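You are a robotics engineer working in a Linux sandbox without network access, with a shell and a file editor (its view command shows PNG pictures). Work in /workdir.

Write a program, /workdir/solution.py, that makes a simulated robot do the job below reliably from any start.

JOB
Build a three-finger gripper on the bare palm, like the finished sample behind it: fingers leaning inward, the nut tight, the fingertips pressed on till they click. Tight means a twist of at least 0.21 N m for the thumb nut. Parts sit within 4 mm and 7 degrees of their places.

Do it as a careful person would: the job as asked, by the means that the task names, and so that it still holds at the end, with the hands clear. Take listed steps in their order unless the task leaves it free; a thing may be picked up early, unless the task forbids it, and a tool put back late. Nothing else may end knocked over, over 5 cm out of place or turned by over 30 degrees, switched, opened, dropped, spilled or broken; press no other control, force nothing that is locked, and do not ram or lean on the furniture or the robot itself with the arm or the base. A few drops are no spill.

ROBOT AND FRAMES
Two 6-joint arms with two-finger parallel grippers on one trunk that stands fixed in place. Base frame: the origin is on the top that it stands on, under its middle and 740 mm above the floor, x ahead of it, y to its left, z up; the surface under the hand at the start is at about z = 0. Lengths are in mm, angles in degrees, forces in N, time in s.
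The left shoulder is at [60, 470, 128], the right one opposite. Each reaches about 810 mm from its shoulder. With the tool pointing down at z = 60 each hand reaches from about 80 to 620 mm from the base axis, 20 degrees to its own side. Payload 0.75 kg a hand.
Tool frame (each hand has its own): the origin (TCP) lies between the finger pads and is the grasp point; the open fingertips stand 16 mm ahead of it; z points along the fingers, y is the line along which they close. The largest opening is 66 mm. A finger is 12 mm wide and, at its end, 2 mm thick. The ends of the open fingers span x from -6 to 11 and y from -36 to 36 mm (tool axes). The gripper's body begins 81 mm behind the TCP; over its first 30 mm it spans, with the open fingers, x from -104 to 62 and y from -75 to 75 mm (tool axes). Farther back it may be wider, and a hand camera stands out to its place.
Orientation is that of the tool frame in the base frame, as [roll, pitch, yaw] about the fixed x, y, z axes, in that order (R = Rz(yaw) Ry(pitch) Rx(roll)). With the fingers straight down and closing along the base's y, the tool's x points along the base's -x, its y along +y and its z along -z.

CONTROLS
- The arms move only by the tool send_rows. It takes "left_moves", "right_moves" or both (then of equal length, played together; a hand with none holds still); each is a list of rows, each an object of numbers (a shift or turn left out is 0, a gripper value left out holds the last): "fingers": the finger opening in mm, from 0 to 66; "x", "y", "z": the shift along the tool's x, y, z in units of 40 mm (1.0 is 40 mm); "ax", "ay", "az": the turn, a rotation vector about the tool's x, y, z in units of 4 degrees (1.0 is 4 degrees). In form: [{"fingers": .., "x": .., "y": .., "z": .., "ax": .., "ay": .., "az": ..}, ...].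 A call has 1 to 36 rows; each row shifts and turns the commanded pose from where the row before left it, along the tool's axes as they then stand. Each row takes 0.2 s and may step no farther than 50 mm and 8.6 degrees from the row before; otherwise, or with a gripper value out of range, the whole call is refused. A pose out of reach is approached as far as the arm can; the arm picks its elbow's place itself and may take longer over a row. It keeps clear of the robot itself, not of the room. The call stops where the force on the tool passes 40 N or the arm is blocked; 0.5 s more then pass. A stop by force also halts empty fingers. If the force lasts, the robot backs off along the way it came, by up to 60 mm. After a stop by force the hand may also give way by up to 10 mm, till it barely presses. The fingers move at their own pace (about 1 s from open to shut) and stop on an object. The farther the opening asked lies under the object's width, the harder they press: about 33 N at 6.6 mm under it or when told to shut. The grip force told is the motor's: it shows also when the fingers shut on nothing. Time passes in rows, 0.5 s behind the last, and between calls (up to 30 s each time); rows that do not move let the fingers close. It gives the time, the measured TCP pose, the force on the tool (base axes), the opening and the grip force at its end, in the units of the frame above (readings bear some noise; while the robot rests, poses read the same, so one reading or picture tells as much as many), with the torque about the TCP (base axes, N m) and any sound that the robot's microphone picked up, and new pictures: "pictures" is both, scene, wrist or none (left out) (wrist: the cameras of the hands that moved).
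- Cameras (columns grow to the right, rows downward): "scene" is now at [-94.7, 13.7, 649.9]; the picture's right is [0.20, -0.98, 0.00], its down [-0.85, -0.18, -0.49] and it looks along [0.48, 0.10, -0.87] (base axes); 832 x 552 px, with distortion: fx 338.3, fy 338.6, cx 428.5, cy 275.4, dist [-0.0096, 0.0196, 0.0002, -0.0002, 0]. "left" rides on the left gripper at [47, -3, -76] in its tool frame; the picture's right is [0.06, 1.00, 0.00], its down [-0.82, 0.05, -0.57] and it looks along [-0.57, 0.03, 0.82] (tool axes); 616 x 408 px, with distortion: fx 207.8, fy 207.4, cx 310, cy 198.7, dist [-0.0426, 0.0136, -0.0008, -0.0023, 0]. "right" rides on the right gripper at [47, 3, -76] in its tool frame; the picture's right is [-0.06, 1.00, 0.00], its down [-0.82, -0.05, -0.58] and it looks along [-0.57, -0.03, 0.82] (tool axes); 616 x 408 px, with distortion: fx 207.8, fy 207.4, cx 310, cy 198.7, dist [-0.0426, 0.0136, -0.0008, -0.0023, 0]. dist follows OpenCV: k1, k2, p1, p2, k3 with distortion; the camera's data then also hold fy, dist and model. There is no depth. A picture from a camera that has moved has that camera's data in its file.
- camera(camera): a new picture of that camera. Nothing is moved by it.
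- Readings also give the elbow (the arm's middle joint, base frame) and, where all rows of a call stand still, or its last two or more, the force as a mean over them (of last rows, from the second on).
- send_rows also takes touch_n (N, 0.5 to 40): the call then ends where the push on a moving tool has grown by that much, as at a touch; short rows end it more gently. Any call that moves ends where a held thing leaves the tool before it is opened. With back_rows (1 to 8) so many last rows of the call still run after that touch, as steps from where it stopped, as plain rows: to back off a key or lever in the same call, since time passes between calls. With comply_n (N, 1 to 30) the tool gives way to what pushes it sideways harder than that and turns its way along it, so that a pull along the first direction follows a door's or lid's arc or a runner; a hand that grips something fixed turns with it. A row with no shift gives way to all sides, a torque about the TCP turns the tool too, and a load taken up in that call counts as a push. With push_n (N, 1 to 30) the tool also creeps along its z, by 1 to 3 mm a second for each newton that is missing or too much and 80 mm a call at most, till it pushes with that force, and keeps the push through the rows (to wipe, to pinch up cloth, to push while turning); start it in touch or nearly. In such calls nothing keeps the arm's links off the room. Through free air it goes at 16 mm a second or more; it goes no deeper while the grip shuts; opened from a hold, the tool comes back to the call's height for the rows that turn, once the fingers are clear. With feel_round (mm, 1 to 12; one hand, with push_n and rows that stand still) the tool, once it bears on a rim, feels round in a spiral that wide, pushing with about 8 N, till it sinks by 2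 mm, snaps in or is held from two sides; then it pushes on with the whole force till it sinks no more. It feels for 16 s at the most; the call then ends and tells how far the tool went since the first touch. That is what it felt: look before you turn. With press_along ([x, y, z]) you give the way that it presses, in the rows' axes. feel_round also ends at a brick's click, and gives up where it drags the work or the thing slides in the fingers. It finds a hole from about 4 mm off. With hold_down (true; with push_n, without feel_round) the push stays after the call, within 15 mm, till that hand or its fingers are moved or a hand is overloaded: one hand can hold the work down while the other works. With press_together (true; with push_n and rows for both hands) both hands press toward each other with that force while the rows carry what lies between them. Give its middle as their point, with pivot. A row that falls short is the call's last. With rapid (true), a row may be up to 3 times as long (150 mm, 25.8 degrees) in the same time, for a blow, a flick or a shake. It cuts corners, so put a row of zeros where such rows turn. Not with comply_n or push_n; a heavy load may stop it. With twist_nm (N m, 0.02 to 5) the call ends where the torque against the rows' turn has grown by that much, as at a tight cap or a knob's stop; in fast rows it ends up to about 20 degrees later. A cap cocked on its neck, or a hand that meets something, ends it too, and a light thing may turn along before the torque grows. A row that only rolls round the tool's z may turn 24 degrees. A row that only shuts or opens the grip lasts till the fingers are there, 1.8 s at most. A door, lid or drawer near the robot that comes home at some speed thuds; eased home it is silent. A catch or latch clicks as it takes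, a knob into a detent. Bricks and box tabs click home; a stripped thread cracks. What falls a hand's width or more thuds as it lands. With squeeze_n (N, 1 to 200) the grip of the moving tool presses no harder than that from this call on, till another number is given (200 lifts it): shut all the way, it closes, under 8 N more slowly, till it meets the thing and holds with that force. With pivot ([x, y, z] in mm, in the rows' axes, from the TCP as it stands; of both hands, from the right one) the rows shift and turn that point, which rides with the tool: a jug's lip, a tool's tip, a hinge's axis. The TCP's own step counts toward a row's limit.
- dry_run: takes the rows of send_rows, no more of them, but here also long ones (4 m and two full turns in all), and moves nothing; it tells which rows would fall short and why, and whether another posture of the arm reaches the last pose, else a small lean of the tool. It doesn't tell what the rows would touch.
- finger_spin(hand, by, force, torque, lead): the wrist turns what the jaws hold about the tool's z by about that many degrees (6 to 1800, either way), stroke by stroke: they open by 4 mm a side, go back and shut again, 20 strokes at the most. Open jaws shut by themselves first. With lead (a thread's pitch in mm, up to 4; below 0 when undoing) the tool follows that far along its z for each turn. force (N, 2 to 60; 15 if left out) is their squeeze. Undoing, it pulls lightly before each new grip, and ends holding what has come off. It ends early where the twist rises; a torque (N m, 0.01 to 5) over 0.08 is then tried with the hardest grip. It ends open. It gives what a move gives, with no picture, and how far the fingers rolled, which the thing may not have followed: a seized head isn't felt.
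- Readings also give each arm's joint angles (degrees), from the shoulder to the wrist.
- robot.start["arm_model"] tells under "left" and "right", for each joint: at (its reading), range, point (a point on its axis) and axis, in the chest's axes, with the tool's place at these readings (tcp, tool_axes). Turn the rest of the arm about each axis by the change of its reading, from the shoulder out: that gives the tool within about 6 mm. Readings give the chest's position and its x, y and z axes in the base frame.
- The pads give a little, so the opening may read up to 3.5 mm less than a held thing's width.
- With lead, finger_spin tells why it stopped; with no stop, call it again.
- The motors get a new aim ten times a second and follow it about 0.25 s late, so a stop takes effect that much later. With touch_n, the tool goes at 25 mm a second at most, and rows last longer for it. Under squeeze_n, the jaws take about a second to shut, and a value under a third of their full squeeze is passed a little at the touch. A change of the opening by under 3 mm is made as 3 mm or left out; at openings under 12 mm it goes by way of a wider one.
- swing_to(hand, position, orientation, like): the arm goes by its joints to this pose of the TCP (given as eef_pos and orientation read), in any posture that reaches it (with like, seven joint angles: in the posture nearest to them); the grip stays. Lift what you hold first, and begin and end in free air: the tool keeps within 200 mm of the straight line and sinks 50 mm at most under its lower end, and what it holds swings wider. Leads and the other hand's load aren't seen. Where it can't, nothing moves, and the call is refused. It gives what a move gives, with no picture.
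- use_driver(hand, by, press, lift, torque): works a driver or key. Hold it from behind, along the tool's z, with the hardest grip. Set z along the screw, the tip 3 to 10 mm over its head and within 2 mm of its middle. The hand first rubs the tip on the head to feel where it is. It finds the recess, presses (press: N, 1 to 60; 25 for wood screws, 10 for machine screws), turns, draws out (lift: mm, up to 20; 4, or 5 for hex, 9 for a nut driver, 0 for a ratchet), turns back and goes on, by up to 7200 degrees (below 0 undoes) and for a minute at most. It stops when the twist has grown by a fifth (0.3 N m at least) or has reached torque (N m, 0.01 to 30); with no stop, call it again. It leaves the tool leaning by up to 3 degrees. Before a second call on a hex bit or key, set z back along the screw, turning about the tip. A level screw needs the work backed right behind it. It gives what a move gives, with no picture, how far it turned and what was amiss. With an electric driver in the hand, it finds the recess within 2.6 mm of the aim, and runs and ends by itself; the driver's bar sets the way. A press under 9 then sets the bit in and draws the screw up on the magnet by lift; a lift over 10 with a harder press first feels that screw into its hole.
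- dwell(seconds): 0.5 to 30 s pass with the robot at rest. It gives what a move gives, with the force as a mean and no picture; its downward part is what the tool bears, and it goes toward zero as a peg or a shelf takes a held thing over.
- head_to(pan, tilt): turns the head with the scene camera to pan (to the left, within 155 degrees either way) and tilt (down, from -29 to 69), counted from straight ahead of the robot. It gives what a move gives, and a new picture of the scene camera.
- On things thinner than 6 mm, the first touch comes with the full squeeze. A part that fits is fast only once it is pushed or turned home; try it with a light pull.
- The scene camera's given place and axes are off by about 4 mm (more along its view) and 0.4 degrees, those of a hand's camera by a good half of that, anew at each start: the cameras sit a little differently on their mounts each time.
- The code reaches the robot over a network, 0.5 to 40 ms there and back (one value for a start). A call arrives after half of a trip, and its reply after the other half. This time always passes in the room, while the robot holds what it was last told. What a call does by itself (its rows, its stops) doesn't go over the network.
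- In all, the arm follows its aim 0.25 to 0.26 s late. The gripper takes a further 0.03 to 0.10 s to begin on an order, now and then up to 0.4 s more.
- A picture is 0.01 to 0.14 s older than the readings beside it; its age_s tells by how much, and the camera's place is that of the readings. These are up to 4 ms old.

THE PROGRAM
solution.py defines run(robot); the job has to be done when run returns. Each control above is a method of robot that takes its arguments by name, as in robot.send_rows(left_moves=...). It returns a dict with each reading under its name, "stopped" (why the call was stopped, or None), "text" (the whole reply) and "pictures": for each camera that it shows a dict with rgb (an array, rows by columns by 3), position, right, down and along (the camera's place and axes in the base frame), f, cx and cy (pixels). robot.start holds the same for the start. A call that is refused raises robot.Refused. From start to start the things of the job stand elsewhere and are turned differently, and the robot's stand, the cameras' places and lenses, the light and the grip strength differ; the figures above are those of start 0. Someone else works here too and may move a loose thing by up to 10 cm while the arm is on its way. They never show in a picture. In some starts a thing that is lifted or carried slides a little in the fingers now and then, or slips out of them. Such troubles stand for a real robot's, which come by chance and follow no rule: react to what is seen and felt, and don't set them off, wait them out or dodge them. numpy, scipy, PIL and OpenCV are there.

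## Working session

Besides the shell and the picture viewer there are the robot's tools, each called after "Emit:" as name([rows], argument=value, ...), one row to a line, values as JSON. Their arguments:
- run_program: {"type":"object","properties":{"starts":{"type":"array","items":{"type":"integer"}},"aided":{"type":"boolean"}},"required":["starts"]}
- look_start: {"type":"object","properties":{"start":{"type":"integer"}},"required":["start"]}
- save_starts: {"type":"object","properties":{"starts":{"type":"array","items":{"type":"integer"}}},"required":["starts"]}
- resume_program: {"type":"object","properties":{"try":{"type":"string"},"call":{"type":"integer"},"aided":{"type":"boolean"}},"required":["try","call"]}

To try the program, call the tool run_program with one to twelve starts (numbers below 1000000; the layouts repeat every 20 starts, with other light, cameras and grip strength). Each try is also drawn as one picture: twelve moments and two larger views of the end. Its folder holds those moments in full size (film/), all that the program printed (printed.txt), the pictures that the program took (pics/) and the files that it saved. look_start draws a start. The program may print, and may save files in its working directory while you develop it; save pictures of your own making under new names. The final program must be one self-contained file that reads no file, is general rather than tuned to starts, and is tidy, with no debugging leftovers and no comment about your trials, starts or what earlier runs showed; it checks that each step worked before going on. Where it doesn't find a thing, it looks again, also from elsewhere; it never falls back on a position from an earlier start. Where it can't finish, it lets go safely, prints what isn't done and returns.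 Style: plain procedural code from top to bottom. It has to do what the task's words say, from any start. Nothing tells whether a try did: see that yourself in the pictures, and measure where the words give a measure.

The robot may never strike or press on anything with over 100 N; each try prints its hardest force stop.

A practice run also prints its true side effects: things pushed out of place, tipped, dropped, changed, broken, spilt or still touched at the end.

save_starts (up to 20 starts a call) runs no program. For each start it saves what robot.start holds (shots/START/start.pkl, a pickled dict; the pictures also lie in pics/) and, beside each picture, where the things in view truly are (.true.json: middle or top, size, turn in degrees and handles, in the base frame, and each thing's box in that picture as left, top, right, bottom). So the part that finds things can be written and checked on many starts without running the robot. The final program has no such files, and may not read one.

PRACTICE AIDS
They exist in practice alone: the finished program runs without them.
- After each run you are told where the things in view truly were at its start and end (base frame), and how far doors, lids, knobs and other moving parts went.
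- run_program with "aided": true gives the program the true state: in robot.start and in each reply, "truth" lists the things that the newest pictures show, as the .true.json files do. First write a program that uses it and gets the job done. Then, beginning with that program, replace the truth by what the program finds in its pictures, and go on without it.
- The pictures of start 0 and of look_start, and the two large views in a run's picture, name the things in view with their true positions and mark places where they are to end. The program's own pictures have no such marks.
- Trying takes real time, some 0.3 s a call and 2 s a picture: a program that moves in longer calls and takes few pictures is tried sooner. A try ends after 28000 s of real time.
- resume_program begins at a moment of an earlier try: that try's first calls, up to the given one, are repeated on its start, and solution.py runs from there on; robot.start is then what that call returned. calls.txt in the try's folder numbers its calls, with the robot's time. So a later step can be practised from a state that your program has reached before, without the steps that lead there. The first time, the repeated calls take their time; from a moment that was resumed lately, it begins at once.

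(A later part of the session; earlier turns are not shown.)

Emit:
run_program(starts=[121,123,124,127,128,129])

```text
start 121: the program crashed; ended at 1561 s after 1100 calls; force stops 0; side effects: grip tip is still touched; picture: runs/021_start121/film.png
truly, at the start (base frame, mm): gripper palm middle [241.0, -92.0, 48.0], turned 120.0 degrees; clamp plate middle [455.0, -58.0, 11.0], turned -71.0 degrees; knuckle middle [344.0, 163.0, 19.0], turned -106.0 degrees; gripper finger middle [334.0, -241.0, 55.0], turned -69.0 degrees; knuckle middle [433.0, 30.0, 19.0], turned 96.0 degrees; gripper finger middle [354.0, -293.0, 55.0], turned -69.0 degrees; knuckle middle [91.0, 102.0, 19.0], turned 15.0 degrees; gripper finger middle [373.0, -344.0, 55.0], turned -69.0 degrees; thumb nut middle [396.0, 144.0, 8.0], turned -7.0 degrees; rubber fingertip middle [176.0, -236.0, 14.0], turned -77.0 degrees; rubber fingertip middle [196.0, -346.0, 14.0], turned -103.0 degrees; rubber fingertip middle [133.0, -321.0, 14.0], turned -84.0 degrees; calculator middle [640.0, 440.0, 10.0], turned -91.0 degrees; finger holder middle [355.0, -296.0, 12.0], turned -69.0 degrees
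truly, at the end (base frame, mm): gripper palm middle [242.0, -93.0, 48.0], turned 118.0 degrees; clamp plate middle [242.0, -93.0, 69.0], turned -19.0 degrees; knuckle middle [207.0, -113.0, 65.0], turned -152.0 degrees; gripper finger middle [203.0, -115.0, 115.0], turned -152.0 degrees; knuckle middle [243.0, -53.0, 65.0], turned 89.0 degrees; gripper finger middle [243.0, -48.0, 115.0], turned 89.0 degrees; knuckle middle [276.0, -114.0, 65.0], turned -32.0 degrees; gripper finger middle [280.0, -116.0, 115.0], turned -31.0 degrees; thumb nut middle [242.0, -93.0, 87.0], turned -55.0 degrees; rubber fingertip middle [273.0, -112.0, 168.0], turned -61.0 degrees; rubber fingertip middle [211.0, -109.0, 185.0], turned -46.0 degrees; rubber fingertip middle [133.0, -321.0, 14.0], turned -84.0 degrees; finger holder middle [354.0, -296.0, 12.0], turned -69.0 degrees
Trouble: test drop of the knuckle
Trouble: test drop of the plate
Trouble: test drop of the finger
Trouble: the finger is not where it was seen
Trouble: the finger is not where it was seen
Trouble: the finger is not where it was seen
Trouble: the finger is not where it was seen
Trouble: the finger is not where it was seen
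Trouble: no grasp brings the finger to its place
Trouble: the finger does not go in
Trouble: the finger does not go in
Trouble: the finger does not go in
watchdog

start 123: the program ran to its end; ended at 729 s after 520 calls; force stops 0; side effects: none; picture: runs/021_start123/film.png
truly, at the start (base frame, mm): gripper palm middle [278.0, -44.0, 48.0], turned 151.0 degrees; clamp plate middle [305.0, 119.0, 11.0], turned -151.0 degrees; knuckle middle [432.0, 97.0, 19.0], turned 28.0 degrees; gripper finger middle [390.0, -191.0, 55.0], turned -76.0 degrees; knuckle middle [444.0, 19.0, 19.0], turned 25.0 degrees; gripper finger middle [403.0, -244.0, 55.0], turned -76.0 degrees; knuckle middle [341.0, 335.0, 19.0], turned -72.0 degrees; gripper finger middle [416.0, -298.0, 55.0], turned -76.0 degrees; thumb nut middle [213.0, 123.0, 8.0], turned 84.0 degrees; rubber fingertip middle [142.0, -103.0, 14.0], turned -67.0 degrees; rubber fingertip middle [274.0, -207.0, 14.0], turned -107.0 degrees; rubber fingertip middle [104.0, -301.0, 14.0], turned -65.0 degrees; finger holder middle [404.0, -248.0, 12.0], turned -76.0 degrees
truly, at the end (base frame, mm): gripper palm middle [278.0, -46.0, 48.0], turned 150.0 degrees; clamp plate middle [278.0, -46.0, 69.0], turned -147.0 degrees; knuckle middle [258.0, -11.0, 65.0], turned 120.0 degrees; gripper finger middle [256.0, -84.0, 115.0], turned -120.0 degrees; knuckle middle [318.0, -46.0, 65.0], turned 0.0 degrees; gripper finger middle [322.0, -46.0, 115.0], turned 2.0 degrees; knuckle middle [258.0, -81.0, 65.0], turned -120.0 degrees; gripper finger middle [256.0, -7.0, 115.0], turned 120.0 degrees; thumb nut middle [278.0, -46.0, 87.0], turned 59.0 degrees; rubber fingertip middle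 [260.0, -77.0, 168.0], turned -82.0 degrees; rubber fingertip middle [314.0, -46.0, 168.0], turned -77.0 degrees; rubber fingertip middle [260.0, -14.0, 168.0], turned -94.0 degrees; safety goggles middle [590.0, -540.0, 37.0], turned -77.0 degrees; finger holder middle [401.0, -249.0, 12.0], turned -76.0 degrees; calculator middle [590.0, 540.0, 10.0], turned -91.0 degrees
Trouble: test drop of the plate
The gripper is built.

start 124: the program ran to its end; ended at 685 s after 435 calls; force stops 0; side effects: none; picture: runs/021_start124/film.png
truly, at the start (base frame, mm): gripper palm middle [162.0, -58.0, 48.0], turned -171.0 degrees; clamp plate middle [387.0, -45.0, 11.0], turned 26.0 degrees; knuckle middle [298.0, -136.0, 19.0], turned -172.0 degrees; gripper finger middle [363.0, -229.0, 55.0], turned -112.0 degrees; knuckle middle [118.0, 220.0, 19.0], turned 83.0 degrees; gripper finger middle [342.0, -280.0, 55.0], turned -112.0 degrees; knuckle middle [357.0, 229.0, 19.0], turned -2.0 degrees; gripper finger middle [321.0, -331.0, 55.0], turned -112.0 degrees; thumb nut middle [264.0, 116.0, 8.0], turned -85.0 degrees; rubber fingertip middle [32.0, -103.0, 14.0], turned -10.0 degrees; rubber fingertip middle [100.0, -181.0, 14.0], turned -1.0 degrees; rubber fingertip middle [90.0, -241.0, 14.0], turned -127.0 degrees; finger holder middle [341.0, -283.0, 12.0], turned -112.0 degrees
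truly, at the end (base frame, mm): gripper palm middle [163.0, -60.0, 48.0], turned -173.0 degrees; clamp plate middle [162.0, -60.0, 69.0], turned 50.0 degrees; knuckle middle [168.0, -99.0, 65.0], turned -83.0 degrees; gripper finger middle [168.0, -104.0, 115.0], turned -84.0 degrees; knuckle middle [126.0, -45.0, 65.0], turned 157.0 degrees; gripper finger middle [354.0, -207.0, 36.0], turned -107.0 degrees; knuckle middle [194.0, -36.0, 65.0], turned 37.0 degrees; gripper finger middle [321.0, -331.0, 55.0], turned -112.0 degrees; thumb nut middle [163.0, -60.0, 87.0], turned -120.0 degrees; rubber fingertip middle [32.0, -103.0, 14.0], turned -10.0 degrees; rubber fingertip middle [100.0, -181.0, 14.0], turned -1.0 degrees; rubber fingertip middle [90.0, -241.0, 14.0], turned -127.0 degrees; finger holder middle [341.0, -284.0, 12.0], turned -112.0 degrees; safety goggles middle [540.0, -590.0, 37.0], turned -77.0 degrees; calculator middle [540.0, 490.0, 10.0], turned -91.0 degrees
Trouble: test drop of the knuckle
Trouble: test drop of the finger
Trouble: no grasp brings the finger to its place
Trouble: no grasp brings the finger to its place
Trouble: no grasp brings the finger to its place
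Trouble: no grasp brings the finger to its place
Trouble: no grasp brings the finger to its place
Trouble: no grasp brings the finger to its place
Trouble: no grasp brings the finger to its place
Trouble: no grasp brings the finger to its place
Trouble: no grasp brings the finger to its place
Trouble: no grasp brings the finger to its place
Trouble: no grasp brings the finger to its place
Not done: finger (1 of 3 done), tip (0 of 3 done)

start 127: the program ran to its end; ended at 740 s after 515 calls; force stops 0; side effects: none; picture: runs/021_start127/film.png
truly, at the start (base frame, mm): gripper palm middle [159.0, 70.0, 48.0], turned -92.0 degrees; clamp plate middle [258.0, -69.0, 11.0], turned 177.0 degrees; knuckle middle [155.0, 206.0, 19.0], turned -42.0 degrees; gripper finger middle [280.0, -178.0, 55.0], turned -73.0 degrees; knuckle middle [86.0, -64.0, 19.0], turned -140.0 degrees; gripper finger middle [296.0, -231.0, 55.0], turned -73.0 degrees; knuckle middle [20.0, 108.0, 19.0], turned -56.0 degrees; gripper finger middle [312.0, -283.0, 55.0], turned -73.0 degrees; thumb nut middle [311.0, 275.0, 8.0], turned -27.0 degrees; rubber fingertip middle [96.0, -172.0, 14.0], turned -90.0 degrees; rubber fingertip middle [194.0, -201.0, 14.0], turned 102.0 degrees; rubber fingertip middle [175.0, -284.0, 14.0], turned -106.0 degrees; finger holder middle [297.0, -234.0, 12.0], turned -73.0 degrees; safety goggles middle [490.0, -540.0, 37.0], turned -77.0 degrees
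truly, at the end (base frame, mm): gripper palm middle [158.0, 71.0, 48.0], turned -94.0 degrees; clamp plate middle [158.0, 71.0, 69.0], turned 163.0 degrees; knuckle middle [136.0, 37.0, 65.0], turned -124.0 degrees; gripper finger middle [133.0, 33.0, 115.0], turned -124.0 degrees; knuckle middle [198.0, 68.0, 65.0], turned -4.0 degrees; gripper finger middle [138.0, 111.0, 115.0], turned 116.0 degrees; knuckle middle [140.0, 107.0, 65.0], turned 116.0 degrees; gripper finger middle [260.0, -6.0, 9.0], turned 49.0 degrees; thumb nut middle [158.0, 71.0, 87.0], turned -80.0 degrees; rubber fingertip middle [96.0, -172.0, 14.0], turned -90.0 degrees; rubber fingertip middle [194.0, -201.0, 14.0], turned 102.0 degrees; rubber fingertip middle [175.0, -284.0, 14.0], turned -106.0 degrees; safety goggles middle [490.0, -540.0, 37.0], turned -77.0 degrees; calculator middle [490.0, 540.0, 10.0], turned -91.0 degrees; finger holder middle [297.0, -234.0, 12.0], turned -73.0 degrees
Trouble: test drop of the plate
Trouble: test drop of the finger
Trouble: no grasp brings the finger to its place
Trouble: no grasp brings the finger to its place
Trouble: no grasp brings the finger to its place
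Trouble: no grasp brings the finger to its place
Trouble: no grasp brings the finger to its place
Trouble: no grasp brings the finger to its place
Trouble: no grasp brings the finger to its place
Trouble: no grasp brings the finger to its place
Trouble: no grasp brings the finger to its place
Trouble: no grasp brings the finger to its place
Trouble: no grasp brings the finger to its place
Not done: finger (2 of 3 done), tip (0 of 3 done)

start 128: the program ran to its end; ended at 226 s after 137 calls; force stops 0; side effects: none; picture: runs/021_start128/film.png
truly, at the start (base frame, mm): gripper palm middle [260.0, 52.0, 48.0], turned 80.0 degrees; clamp plate middle [298.0, 186.0, 11.0], turned -4.0 degrees; knuckle middle [193.0, 181.0, 19.0], turned 75.0 degrees; gripper finger middle [422.0, -73.0, 55.0], turned -87.0 degrees; knuckle middle [237.0, -83.0, 19.0], turned -100.0 degrees; gripper finger middle [424.0, -127.0, 55.0], turned -87.0 degrees; knuckle middle [215.0, 330.0, 19.0], turned -88.0 degrees; gripper finger middle [427.0, -182.0, 55.0], turned -87.0 degrees; thumb nut middle [281.0, 322.0, 8.0], turned -98.0 degrees; rubber fingertip middle [269.0, -161.0, 14.0], turned -110.0 degrees; rubber fingertip middle [323.0, -198.0, 14.0], turned -56.0 degrees; rubber fingertip middle [112.0, -166.0, 14.0], turned -81.0 degrees; finger holder middle [424.0, -131.0, 12.0], turned -87.0 degrees
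truly, at the end (base frame, mm): gripper palm middle [260.0, 52.0, 48.0], turned 80.0 degrees; clamp plate middle [298.0, 186.0, 11.0], turned -4.0 degrees; knuckle middle [286.0, 83.0, 65.0], turned 51.0 degrees; gripper finger middle [422.0, -73.0, 55.0], turned -87.0 degrees; knuckle middle [258.0, -27.0, 12.0], turned 100.0 degrees; gripper finger middle [424.0, -127.0, 55.0], turned -87.0 degrees; knuckle middle [274.0, 15.0, 65.0], turned -70.0 degrees; gripper finger middle [427.0, -182.0, 55.0], turned -87.0 degrees; thumb nut middle [281.0, 322.0, 8.0], turned -98.0 degrees; rubber fingertip middle [269.0, -161.0, 14.0], turned -110.0 degrees; rubber fingertip middle [323.0, -198.0, 14.0], turned -56.0 degrees; rubber fingertip middle [112.0, -166.0, 14.0], turned -81.0 degrees; safety goggles middle [590.0, -540.0, 37.0], turned -77.0 degrees; calculator middle [590.0, 540.0, 10.0], turned -91.0 degrees
Trouble: test drop of the knuckle
Trouble: no grasp brings the knuckle to its place
Trouble: no grasp brings the knuckle to its place
Trouble: no grasp brings the knuckle to its place
Trouble: no grasp brings the knuckle to its place
Trouble: no grasp brings the knuckle to its place
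Trouble: no grasp brings the knuckle to its place
Trouble: no grasp brings the knuckle to its place
Trouble: no grasp brings the knuckle to its place
Trouble: no grasp brings the knuckle to its place
Trouble: no grasp brings the knuckle to its place
Trouble: no grasp brings the knuckle to its place
Trouble: no grasp brings the knuckle to its place
Not done: knuckle (2 of 3 done), plate (0 of 1 done), nut (0 of 1 done), finger (0 of 3 done), tip (0 of 3 done)

start 129: the program ran to its end; ended at 856 s after 581 calls; force stops 0; side effects: none; picture: runs/021_start129/film.png
truly, at the start (base frame, mm): gripper palm middle [262.0, -126.0, 48.0], turned -122.0 degrees; clamp plate middle [154.0, 42.0, 11.0], turned 28.0 degrees; knuckle middle [281.0, 72.0, 19.0], turned -24.0 degrees; gripper finger middle [303.0, -279.0, 55.0], turned -78.0 degrees; knuckle middle [134.0, 166.0, 19.0], turned -142.0 degrees; gripper finger middle [315.0, -333.0, 55.0], turned -78.0 degrees; knuckle middle [341.0, 223.0, 19.0], turned -121.0 degrees; gripper finger middle [326.0, -387.0, 55.0], turned -78.0 degrees; thumb nut middle [323.0, 165.0, 8.0], turned -8.0 degrees; rubber fingertip middle [119.0, -144.0, 14.0], turned 158.0 degrees; rubber fingertip middle [220.0, -324.0, 14.0], turned -76.0 degrees; rubber fingertip middle [137.0, -284.0, 14.0], turned -85.0 degrees; finger holder middle [315.0, -336.0, 12.0], turned -78.0 degrees; safety goggles middle [590.0, -640.0, 37.0], turned -77.0 degrees
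truly, at the end (base frame, mm): gripper palm middle [261.0, -129.0, 48.0], turned -122.0 degrees; clamp plate middle [261.0, -129.0, 69.0], turned -13.0 degrees; knuckle middle [295.0, -150.0, 65.0], turned -33.0 degrees; gripper finger middle [221.0, -150.0, 115.0], turned -152.0 degrees; knuckle middle [225.0, -148.0, 65.0], turned -152.0 degrees; gripper finger middle [299.0, -153.0, 115.0], turned -33.0 degrees; knuckle middle [262.0, -88.0, 65.0], turned 88.0 degrees; gripper finger middle [262.0, -84.0, 115.0], turned 88.0 degrees; thumb nut middle [261.0, -129.0, 87.0], turned 6.0 degrees; rubber fingertip middle [291.0, -149.0, 168.0], turned 142.0 degrees; rubber fingertip middle [228.0, -146.0, 168.0], turned -165.0 degrees; rubber fingertip middle [262.0, -92.0, 168.0], turned -57.0 degrees; finger holder middle [315.0, -336.0, 12.0], turned -78.0 degrees; calculator middle [590.0, 440.0, 10.0], turned -91.0 degrees; safety goggles middle [590.0, -640.0, 37.0], turned -77.0 degrees
Trouble: test drop of the knuckle
Trouble: test drop of the plate
Trouble: test drop of the tip
The gripper is built.
```

```bash
cd /workdir; python3 dev/sum.py runs/021_* | sed -E 's/( !![0-9]+ plan : no grasp brings the [a-z]+ to its place)+/ NOGRASP*/' | cut -c1-330
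```

```text
== runs/021_start121
; 30 knuckle l p15  !!44 TEST : drop knuckle [415. 43. 106.]; 51 knuckle l p15  | OK; 77 knuckle r p-15  | -0/1.0(18N) OK; 102 knuckle l p-15  | 12/0.9(14N) | OK
; 147 plate r p15  !!160 TEST : drop plate [332. -57. 147.] <heard: thud>; 167 plate r p0  | 1(16N) OK; 196 nut l p15  | OK h7.95 s s s h5.34 s s s h2.71 s ~0.21 ~0.25 ~0.30 ~0.15 ~0.22 ~0.32 ~0.39 T h1.06
; 344 finger r p0  | OK; 372 finger r p0  !!384 TEST : drop finger [ 293. -188. 154.] <heard: thud> [393 inspect] [402 look_around]; 402 finger r p0  !!405 approach : the finger is not where it was seen [413 inspect] [422 look_around]
; 422 finger r p0  !!427 pick : the finger is not where it was seen [435 inspect] [444 look_around]; 444 finger r p0  !!449 pick : the finger is not where it was seen [457 inspect] [466 look_around]
; 466 finger r p0  !!471 pick : the finger is not where it was seen [479 inspect] [488 look_around]; 488 finger r p0  !!491 approach : the finger is not where it was seen
; 497 finger r p105 RELAY  !!500 approach : replan NOGRASP*; 505 finger r p105 RELAY ; 525 finger l p45  | | | | | | | | | !!673 mount : the finger does not go in
; 678 finger l p45  | | | | | | | 19(12N) | | 26/2.0(12N) !!800 mount : the finger does not go in; 805 finger l p45  | 27/1.1(12N) 27(14N) | | | | | | | | !!940 mount : the finger does not go in
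; 955 finger r p60  !!959 approach : replan; 959 finger r p0  | OK; 984 finger l p-45  | OK; 1015 finger r p0  | OK; 1047 tip r p0  | snap OK; 1072 tip r p0  | 9(17N) 9/1.0(19N) |
1101   WATCHDOG
1101 END real 1325s clock 1560.5
== runs/021_start123
; 29 knuckle l p0  | 1(19N) OK; 57 knuckle l p15  | OK; 84 knuckle l p-15  | OK; 109 plate l p15  !!121 TEST : drop plate [271. -41. 165.]; 128 plate r p0  | OK
; 159 nut r p15  | OK h7.23 s s s h4.66 s s s h2.4 s s h2.06 s ~0.18 ~0.19 ~0.23 ~0.30 ~0.30 ~0.32 T h0.77; 335 finger r p0  | OK; 361 finger r p0  | OK
; 390 finger r p0  | OK; 418 tip r p0  | snap OK; 446 tip r p0  | snap -2/1.0(14N) OK; 478 tip r p0  | 1(12N) snap -3/1.0(12N) OK [509 inspect]
520 END real 651s clock 729.0
== runs/021_start124
; 29 knuckle r p0  !!41 TEST : drop knuckle [189. -64. 299.] <heard: thud>; 47 knuckle l p0  | 13/1.0(14N) OK; 78 knuckle l p0  | OK; 105 knuckle r p90 RELAY 
; 124 knuckle r p45  | OK; 152 plate r p0  | 2(20N) OK; 182 nut l p15  | OK h8.49 s s s h5.49 s s s h2.9 s ~0.17 ~0.23 ~0.26 ~0.36 ~0.37 T h0.91; 331 finger r p0  | 0/1.3(15N) OK
; 357 finger r p0  !!369 TEST : drop finger [ 339. -256. 179.] <heard: thud> [378 inspect] [387 look_around] NOGRASP*
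435 END real 611s clock 685.0
== runs/021_start127
; 27 knuckle l p0  | | OK; 67 knuckle l p0  | | 12(14N) 12(12N) | -1(20N) OK; 121 knuckle l p-30  | 13/1.4(15N) 13/1.4(12N) 13/1.1(14N) | 0(18N) OK; 161 plate l p15  !!175 TEST : drop plate [211. -25. 139.] <heard: thud>
; 182 plate l p0  | OK; 211 nut l p0  | OK h7.65 s s s h4.62 s h4.35 s s s h3.22 s s s h0.78 ~0.17 ~0.22 ~0.23 ~0.25 s ~0.22 ~0.28 ~0.38 T h0.44; 407 finger r p0  | OK
; 433 finger r p-15  | OK; 463 finger r p-15  !!476 TEST : drop finger [268. -9. 157.] <heard: thud> NOGRASP*
515 END real 690s clock 740.5
== runs/021_start128
; 29 knuckle l p0  | 0(16N) OK; 56 knuckle l p0  | OK; 81 knuckle r p15  !!96 TEST : drop knuckle [232. -84. 235.] <heard: thud> NOGRASP*
137 END real 200s clock 225.8
== runs/021_start129
; 29 knuckle r p-15  !!42 TEST : drop knuckle [291. 71. 67.]; 49 knuckle r p-15  | 1(19N) OK; 75 knuckle l p15  | | OK; 117 knuckle r p30  !!121 approach : replan
; 121 knuckle r p-15  !!124 approach : replan; 124 knuckle r p15  | OK; 151 plate r p0  !!165 TEST : drop plate [218. -19. 138.] <heard: thud>; 172 plate r p0  | 2(21N) OK
; 201 nut l p30  | OK h7.9 s s s h5.4 s s s h2.92 s s ~0.15 ~0.22 ~0.26 ~0.33 ~0.29 ~0.19 ~0.25 ~0.33 T h1.05; 368 finger r p0  | -0(19N) OK; 395 finger r p0  | OK
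; 423 finger r p0  | OK; 450 tip r p0  !!463 TEST : drop tip [ 291. -147. 231.]; 470 tip r p0  | 4/0.9(15N) -1(14N) snap -4(21N) OK; 503 tip r p0  | 1/1.3(12N) snap -4/2.4(22N) OK
; 535 tip l p45  | 10/1.9(13N) 10/1.1(15N) 10/1.0(13N) 10(12N) 10(13N) snap 1(13N) OK [567 inspect]
581 END real 740s clock 856.4
```

```bash
cd /workdir && for s in 121 124 127 128; do ls runs/021_start$s/pics/*scene.png | tail -1; done > /tmp/l.txt; cat /tmp/l.txt; ls runs/021_start121/pics/*scene.png | tr '\n' ' ' | sed 's/runs.021_start121.pics.//g'; python3 - <<'EOF'
import cv2,numpy as np
fs=[l.strip() for l in open('/tmp/l.txt')]
ims=[cv2.resize(cv2.imread('/workdir/'+f)[60:380,220:680],None,fx=1.4,fy=1.4,interpolation=cv2.INTER_CUBIC) for f in fs]
cv2.imwrite('/tmp/m.png',np.vstack([np.hstack(ims[:2]),np.hstack(ims[2:])]))
EOF
```

```text
runs/021_start121/pics/859_scene.png
runs/021_start124/pics/479_scene.png
runs/021_start127/pics/560_scene.png
runs/021_start128/pics/159_scene.png
000_scene.png 007_scene.png 067_scene.png 1000_scene.png 197_scene.png 435_scene.png 436_scene.png 437_scene.png 456_scene.png 457_scene.png 458_scene.png 479_scene.png 480_scene.png 481_scene.png 502_scene.png 503_scene.png 504_scene.png 525_scene.png 526_scene.png 527_scene.png 546_scene.png 554_scene.png 730_scene.png 859_scene.png 
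```

View /tmp/m.png

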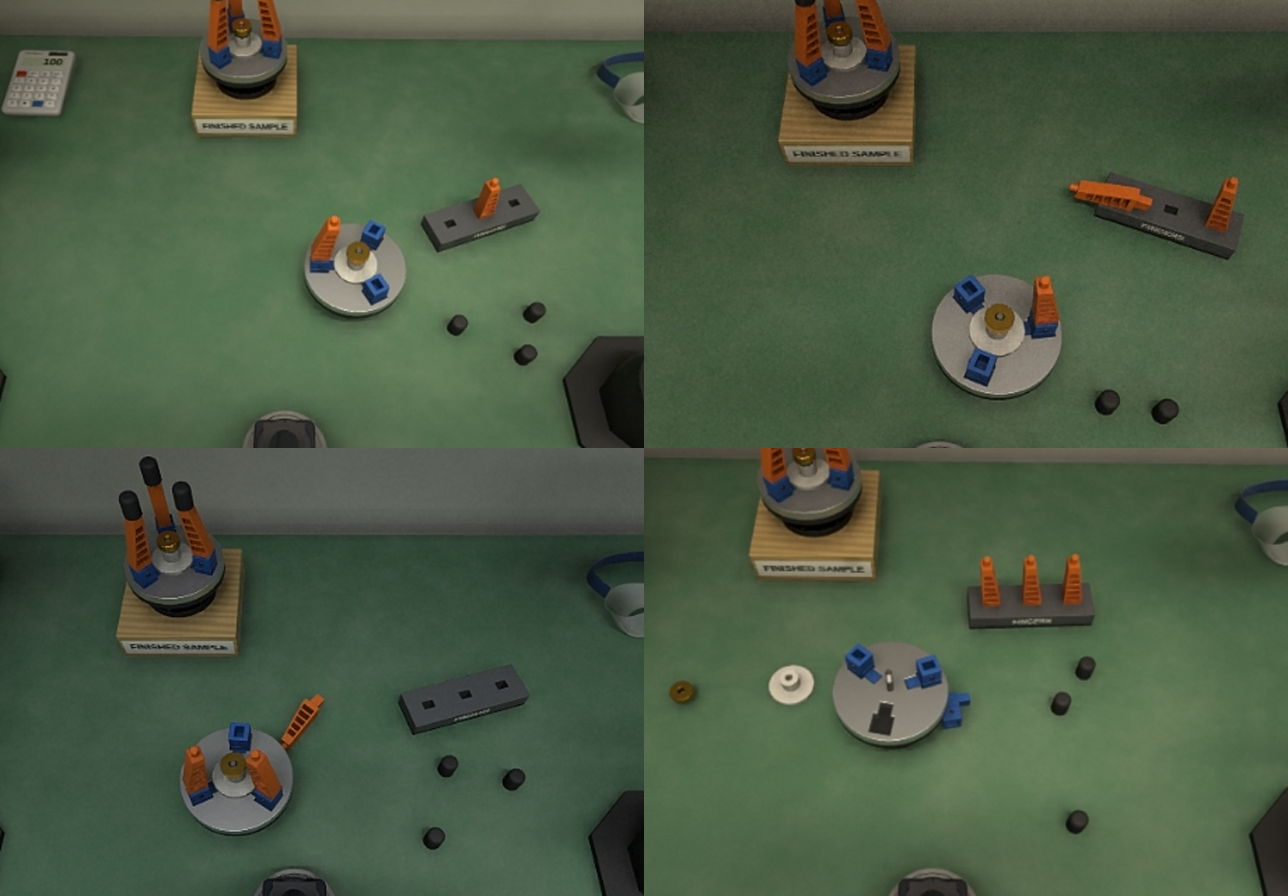

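```bash
cd /workdir && grep -l "left the\|leaves the\|slip" runs/*/out.txt runs/*/printed.txt | head; grep -h ">>" runs/0{15,16,17,18,19,20}*/out.txt | sed 's/.*}//' | cut -c1-50 | sort | uniq -c | sort -rn | head; cat dev/lib.py; cat dev/core.sh; ls runs/021_start12{4,7,8}/state* | tr '\n' ' ' | sed 's/runs.021_start//g'
```

```text
runs/018_start116/out.txt
runs/018_start119/out.txt
runs/018_start116/printed.txt
runs/018_start119/printed.txt
     40  heard: snap
      3  stopped in row 8 (left hand): the held thing left
      3  stopped in row 10 (left hand): the held thing lef
      2  right hand out of reach, approached as far as the
      1  stops so far: 1 | stopped in row 5 (right hand): 
      1  stopped: the force on the tool changed by as much
      1  stopped in row 9 (left hand): the held thing left
      1  stopped in row 8 (right hand): the held thing lef
      1  stopped in row 7 (right hand): the held thing lef
      1  stopped in row 6 (right hand): the held thing lef
import json,glob,pickle,sys,time
from core import *
import mont
np.set_printoptions(suppress=True,precision=2,linewidth=200)
def picture(f):
    c=json.load(open(f[:-4]+'.json')); c['rgb']=cv2.imread(f)[...,::-1].copy(); return c
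def view_of(f,hand=()):
    c=picture(f); return make_view(c,camera_pose(c),hand)
KIND={'gripper palm':'palm','clamp plate':'plate','knuckle':'knuckle','gripper finger':'finger','thumb nut':'nut','rubber fingertip':'tip','finger holder':'holder'}
def true_pose(t):
    k=KIND[t['name']];P=shift(*t['centre'])@turn('z',t['yaw'])
    m={'palm':(0,0,48),'plate':(0,0,11),'knuckle':(-8,0,19),'finger':(-3.5,0,49),'nut':(0,0,7.5),'tip':(0,0,13.5),'holder':(0,0,12)}[k]
    P=P@shift(*-np.array(m,float))
    if k=='palm':P=P@turn('z',90)
    return k,P
def draw(view,groups,others=(),scale=4,pad=12,gamma=0.75,box=None):
    U=[project(view,visible_edges(view,b,others)[:,:3]) for b in groups]
    A=np.vstack(U+[project(view,place(b[0][1],b[0][0].corners)) for b in groups])
    x0,y0=np.clip(A.min(0)-pad,0,view.size-20).astype(int);x1,y1=np.clip(A.max(0)+pad,20,view.size).astype(int)
    if box is not None:x0,y0,x1,y1=box
    if scale>50: scale=scale/max(x1-x0,y1-y0)
    im=(255*(view.rgb[y0:y1,x0:x1,::-1]/255.)**gamma).astype(np.uint8)
    im=cv2.resize(im,None,fx=scale,fy=scale,interpolation=cv2.INTER_CUBIC)
    for u,col in zip(U,itertools.cycle([(0,0,255),(0,255,255),(255,0,255),(255,255,0)])):
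        for p in u: cv2.circle(im,tuple(np.round(((p-[x0,y0]+0.5)*scale-0.5)*8).astype(int)),6 if scale<2.5 else 8,col,-1,cv2.LINE_AA,3)
    return im
def load_state(f):
    st=pickle.load(open(f,'rb'))
    cell = Record(robot=None, scene_error=st["scene_error"], **st["extra"])
    cell.things = [make_thing(k, p) for k, p, _ in st["things"]]
    for t, (_, _, on) in zip(cell.things, st["things"]): t.on = None if on is None else cell.things[on]
    cell.arms = {s: Record(robot=None, **a) for s, a in st["arms"].items()}
    for a in cell.arms.values(): a.held = None if a.held is None else cell.things[a.held]
    cell.palm = of_kind(cell, "palm")[0]
    return cell
#!/bin/bash
cat /workdir/src/[a-y]_*.py > /workdir/dev/core.py
124/state029.pkl 124/state047.pkl 124/state078.pkl 124/state105.pkl 124/state124.pkl 124/state152.pkl 124/state182.pkl 124/state331.pkl 124/state357.pkl 124/state403.pkl 124/state406.pkl 124/state409.pkl 124/state412.pkl 124/state415.pkl 124/state418.pkl 124/state421.pkl 124/state424.pkl 124/state427.pkl 124/state430.pkl 124/state433.pkl 127/state027.pkl 127/state067.pkl 127/state121.pkl 127/state161.pkl 127/state182.pkl 127/state211.pkl 127/state407.pkl 127/state433.pkl 127/state463.pkl 127/state483.pkl 127/state486.pkl 127/state489.pkl 127/state492.pkl 127/state495.pkl 127/state498.pkl 127/state501.pkl 127/state504.pkl 127/state507.pkl 127/state510.pkl 127/state513.pkl 128/state029.pkl 128/state056.pkl 128/state081.pkl 128/state102.pkl 128/state105.pkl 128/state108.pkl 128/state111.pkl 128/state114.pkl 128/state117.pkl 128/state120.pkl 128/state123.pkl 128/state126.pkl 128/state129.pkl 128/state132.pkl 128/state135.pkl 
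```

```bash
cd /workdir && awk '$1>=384 && $1<=432' runs/021_start121/out.txt | grep -v "nudge\|seatfit\|track palm" | sed -E 's/survey stand.*nut\* [-0-9 \/]*;/survey/' | cut -c1-220; echo ...;  awk '$1>=488 && $1<=560' runs/021_start121/out.txt | grep -v "nudge\|seatfit\|track palm" | sed -E 's/survey stand.*nut\* [-0-9 \/]*;/survey/' | cut -c1-200
```

```text
384  TROUBLE in TEST : drop finger [ 293. -188.  154.]
385     >> send_rows {} heard: thud
386 back_off
393 survey holder 350 -295 110/1; finger* 235 -44 90/1; tip 189 -347 -0/0; tip 169 -236 0/0; tip 126 -322 0/0; knuckle* 235 -45 90/1; plate* 235 -93 90/1; finger* 350 -294 -70/1
393 inspect
402 look_around
402 plan finger right pitch 0 w 18.0 cost 1.27 from [ 298.59 -145.97   60.69] to [ 193.81 -116.19   64.42] seat 0.7s real 537s
405  track finger share 0.34 amt 29 cover 0.35 [-3.26 -8.74 -0.9   0.95 -2.54 -1.44]
405  TROUBLE in approach : the finger is not where it was seen
405 back_off
413 survey holder 350 -295 110/1; finger* 236 -43 90/1; tip 189 -347 -0/0; tip 169 -236 0/0; tip 126 -322 0/0; knuckle* 236 -44 90/1; plate* 236 -92 90/1; finger* 350 -294 -69/1
413 inspect
422 look_around
422 plan finger right pitch 0 w 18.0 cost 0.99 from [ 279.26 -114.43   81.58] to [ 193.76 -116.28   64.74] seat 0.8s real 566s
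425  track finger share 0.51 amt 44 cover 0.00 [-1.63 -3.21 -2.29 -0.9   0.15  2.98]
425 pick
427  track finger share 0.39 amt 34 cover 0.00 [ 4.51 -1.45 -0.06 -0.32 -0.17 -0.78]
427  TROUBLE in pick : the finger is not where it was seen
427 back_off
...
488 look_around
488 plan finger right pitch 0 w 18.0 cost 1.32 from [ 299.56 -147.18   56.79] to [ 193.82 -116.23   64.71] seat 0.7s real 674s
491  track finger share 0.21 amt 17 cover 0.36 [-1.53 -9.28 -1.73 -0.61 -1.88  2.59]
491  TROUBLE in approach : the finger is not where it was seen
491 back_off
497 survey holder 350 -295 110/1; finger* 236 -44 90/1; tip 189 -347 -0/0; tip 169 -236 0/0; tip 126 -322 0/0; knuckle* 236 -44 90/1; plate* 236 -92 90/1; finger* 350 -296 -69/1; finger 301 -198 164/9
497 plan finger right pitch 105 w 24.4 cost 31.61 from [ 301.39 -197.64    9.01] to [302.98  27.72   9.  ] RELAY 2.4s real 689s
500  track finger share 0.52 amt 79 cover 0.82 [ 7.59  0.29 -0.13  0.18 -0.24 19.26]
500  track finger share 0.57 amt 70 cover 0.87 [-0.19 -0.33 -0.1   0.16  0.02 -0.11]
500 TROUBLE in approach : replan
500  TROUBLE in plan : no grasp brings the finger to its place
500 back_off
505 survey holder 350 -295 110/1; finger* 236 -44 90/1; tip 189 -347 -0/0; tip 169 -236 0/0; tip 126 -322 0/0; knuckle* 236 -44 90/1; plate* 236 -92 90/1; finger* 350 -296 -69/1; finger 302 -198 167/9
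505 plan finger right pitch 105 w 24.4 cost 31.6 from [ 302.03 -197.73    9.01] to [302.98  27.72   9.  ] RELAY 2.5s real 706s
508  track finger share 0.44 amt 66 cover 0.82 [ 7.1  -0.01 -0.29  0.43 -0.13 16.95]
508  track finger share 0.50 amt 76 cover 0.83 [-0.37  0.37  0.09 -0.03  0.   -0.41]
508 pick
510  track finger share 0.52 amt 76 cover 0.83 [-0.27  1.13  0.61 -0.38  0.29 -0.1 ]
518  grip share 0.51 amt 69 change [-0.24 -1.48 -0.09] vs plan [ 0.46  0.08 -2.18 -0.4  -0.41 -0.66] open 24.7
518 put_down
520  grip share 0.46 amt 61 change [ 0.21  0.37 -0.38] vs plan [ 0.69 -0.03 -1.81 -0.59 -0.79 -0.81] open 24.7
523  let_go
525 plan finger left pitch 45 w 24.4 cost 17.56 from [303.2   29.76   9.  ] to [ 277.83 -116.39   65.45] seat 4.6s real 731s
529  track finger share 0.62 amt 101 cover 0.74 [-1.58 -1.    0.6  -0.5   0.48 -0.16]
529  track finger share 0.64 amt 104 cover 0.75 [-0.67 -0.15 -0.02 -0.02 -0.07 -0.23]
529 pick
531  track finger share 0.61 amt 96 cover 0.75 [ 0.2  -0.15  0.6  -0.    0.24  0.02]
537  grip share 0.62 amt 74 change [ 0.17 -0.56  1.01] vs plan [-0.64 -0.07 -0.98 -0.73  1.22 -0.48] open 24.2
537 mount
539  line_up
541   grip share 0.59 amt 70 change [ 0.15 -0.28 -0.43] vs plan [-0.49 -0.13 -1.26 -1.06  0.79 -0.33] open 24.2
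544   lower 29.1 at [ 0.46  0.47 30.49] rot [0.19 0.21 0.03] F [-2.8  2.6 -0.2]
545   lower 25 at [ 0.4   0.01 24.99] rot [0.01 0.05 0.36] F [-2.4  2.8  0.8]
546   grip share 0.68 amt 80 change [ 0.4  -0.3  -0.12] vs plan [-0.08  0.03 -1.56 -0.82  0.68 -0.42] open 24.2
547   lower 21 at [ 0.67 -0.23 20.25] rot [0.02 0.11 0.01] F [-3.6  4.  -0.5]
548  lower 15.8 at [ 0.36 -0.79 19.27] rot [0.19 0.02 0.32] F [-0.3 -0.8  1.5]
549  lower 16.2 at [ 0.49 -0.75 18.87] rot [ 0.08 -0.52  0.28] F [-3.8  5.3  2.8]
550  lower 16.7 at [ 0.59 -0.85 18.77] rot [ 0.08 -0.52  0.28] F [1.2 0.7 6.3]
551  lower 19.0 at [ 0.48 -0.69 18.57] rot [-0.06 -0.61  0.12] F [ 2.8 -2.4  8.5]
552  lower 19.6 at [-0.5  -0.33 18.46] rot [-0.12 -0.74  0.26] F [-1.   0.9  6.6]
553  lower 18.9 at [-0.96 -0.22 17.96] rot [-0.05 -0.56  0.65] F [ 1.1 -0.8  9.3]
553  line_up
555   grip share 0.59 amt 68 change [-0.12 -0.25 -0.36] vs plan [-0.18  0.04 -1.81 -0.62  0.32 -0.7 ] open 24.2
558   lower 28.7 at [-0.64 -0.7  32.96] rot [ 0.47  0.07 -0.06] F [-0.6 -0.9  1.6]
559   lower 27.0 at [-1.11  0.07 29.04] rot [0.23 0.02 0.1 ] F [0.7 0.7 0.4]
560   lower 25 at [ 0.27  0.96 20.01] rot [-0.51 -0.2   0.11] F [-3.2  5.   0.1]
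```

```bash
cd /workdir && for s in 116 119; do echo == $s; grep -B4 -m2 "held thing le" runs/018_start$s/out.txt | cut -c1-260; done
```

```text
== 116
265  roll 6 twist 0.024 q6 -140.1 open 41.6 F [1.1 1.6 1.5] off [-2.11  0.85 18.36]
267  roll 280 twist 0.047 q6 139.69 open 29.0 F [-0.7 -5.   4.2] off [ 0.34 -1.84 16.46]
269  roll -285.91 twist -0.012 q6 -145.85 open 42.0 F [-0.4 -2.3 -1.4] off [-1.62  0.26 15.68]
270  roll 6 twist -0.007 q6 -140.25 open 42.0 F [1.  0.8 0.8] off [-1.71  0.26 15.39]
272     >> send_rows {} stopped in row 15 (right hand): the held thing left the tool; the commanded pose is now the measured one
272  TROUBLE in send : the right arm stopped short: stopped in row 15 (right hand): the held thing left the tool; the commanded pose is now the measured one
== 119
296  roll 6 twist 0.020 q6 -140.36 open 41.5 F [ 0.8 -1.   0.5] off [ 0.19  1.77 13.58]
298  roll 280 twist 0.160 q6 139.39 open 20.6 F [ 2.1 -7.4  1.7] off [-0.31 -1.52 12.39]
300   roll -145.65 twist -0.220 q6 -4.63 open 42.7 F [-7.4 -2.1  6. ] off [-9.6  -2.83 13.12]
301   roll 6 twist -0.130 q6 0.55 open 42.3 F [-6.7 -1.4  1.6] off [-8.4  -2.84 13.02]
303      >> send_rows {} stopped in row 2 (left hand): the held thing left the tool; the commanded pose is now the measured one
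303   TROUBLE in send : the left arm stopped short: stopped in row 2 (left hand): the held thing left the tool; the commanded pose is now the measured one
```

```bash
cd /workdir && ls runs/021_start121/f{393,405,500,508,510,529,546}* && python3 dev/mont.py runs/021_start121/f{405,500,508,510,529,546}*_{finger,grip}.jpg -o /tmp/m.png -c 4 -s 0.65 2>&1 | tail -1; python3 - <<'EOF'
import cv2,numpy as np
a=cv2.imread('/workdir/runs/021_start121/pics/435_scene.png')[130:330,380:620];b=cv2.imread('/workdir/runs/021_start121/pics/546_scene.png')[130:330,380:620]
cv2.imwrite('/tmp/m2.png',cv2.resize(np.hstack([a,b]),None,fx=2.5,fy=2.5,interpolation=cv2.INTER_CUBIC))
EOF
```

```text
runs/021_start121/f405_101_finger.jpg
runs/021_start121/f500_149_finger.jpg
runs/021_start121/f500_150_finger.jpg
runs/021_start121/f508_151_finger.jpg
runs/021_start121/f508_152_finger.jpg
runs/021_start121/f510_153_finger.jpg
runs/021_start121/f529_156_finger.jpg
runs/021_start121/f529_157_finger.jpg
runs/021_start121/f546_162_grip.jpg
runs/021_start121/f546_163_palm.jpgls: cannot access 'runs/021_start121/f393*': No such file or directory
```

```bash
cd /workdir && python3 dev/mont.py runs/021_start121/f{405_101_finger,500_149_finger,500_150_finger,508_152_finger,510_153_finger,529_157_finger,546_162_grip}.jpg -o /tmp/m.png -c 4 -s 0.65 2>&1 | tail -1; python3 - <<'EOF'
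import cv2,numpy as np
a=cv2.imread('/workdir/runs/021_start121/pics/435_scene.png')[150:310,400:620];b=cv2.imread('/workdir/runs/021_start121/pics/546_scene.png')[150:310,400:620]
m=cv2.imread('/tmp/m.png');t=cv2.resize(np.hstack([a,b]),None,fx=2.5,fy=2.5,interpolation=cv2.INTER_CUBIC)
W=max(m.shape[1],t.shape[1]);pad=lambda i:np.pad(i,((0,0),(0,W-i.shape[1]),(0,0)))
cv2.imwrite('/tmp/m.png',np.vstack([pad(t),pad(m)]))
EOF
```

```text
(no output)
```

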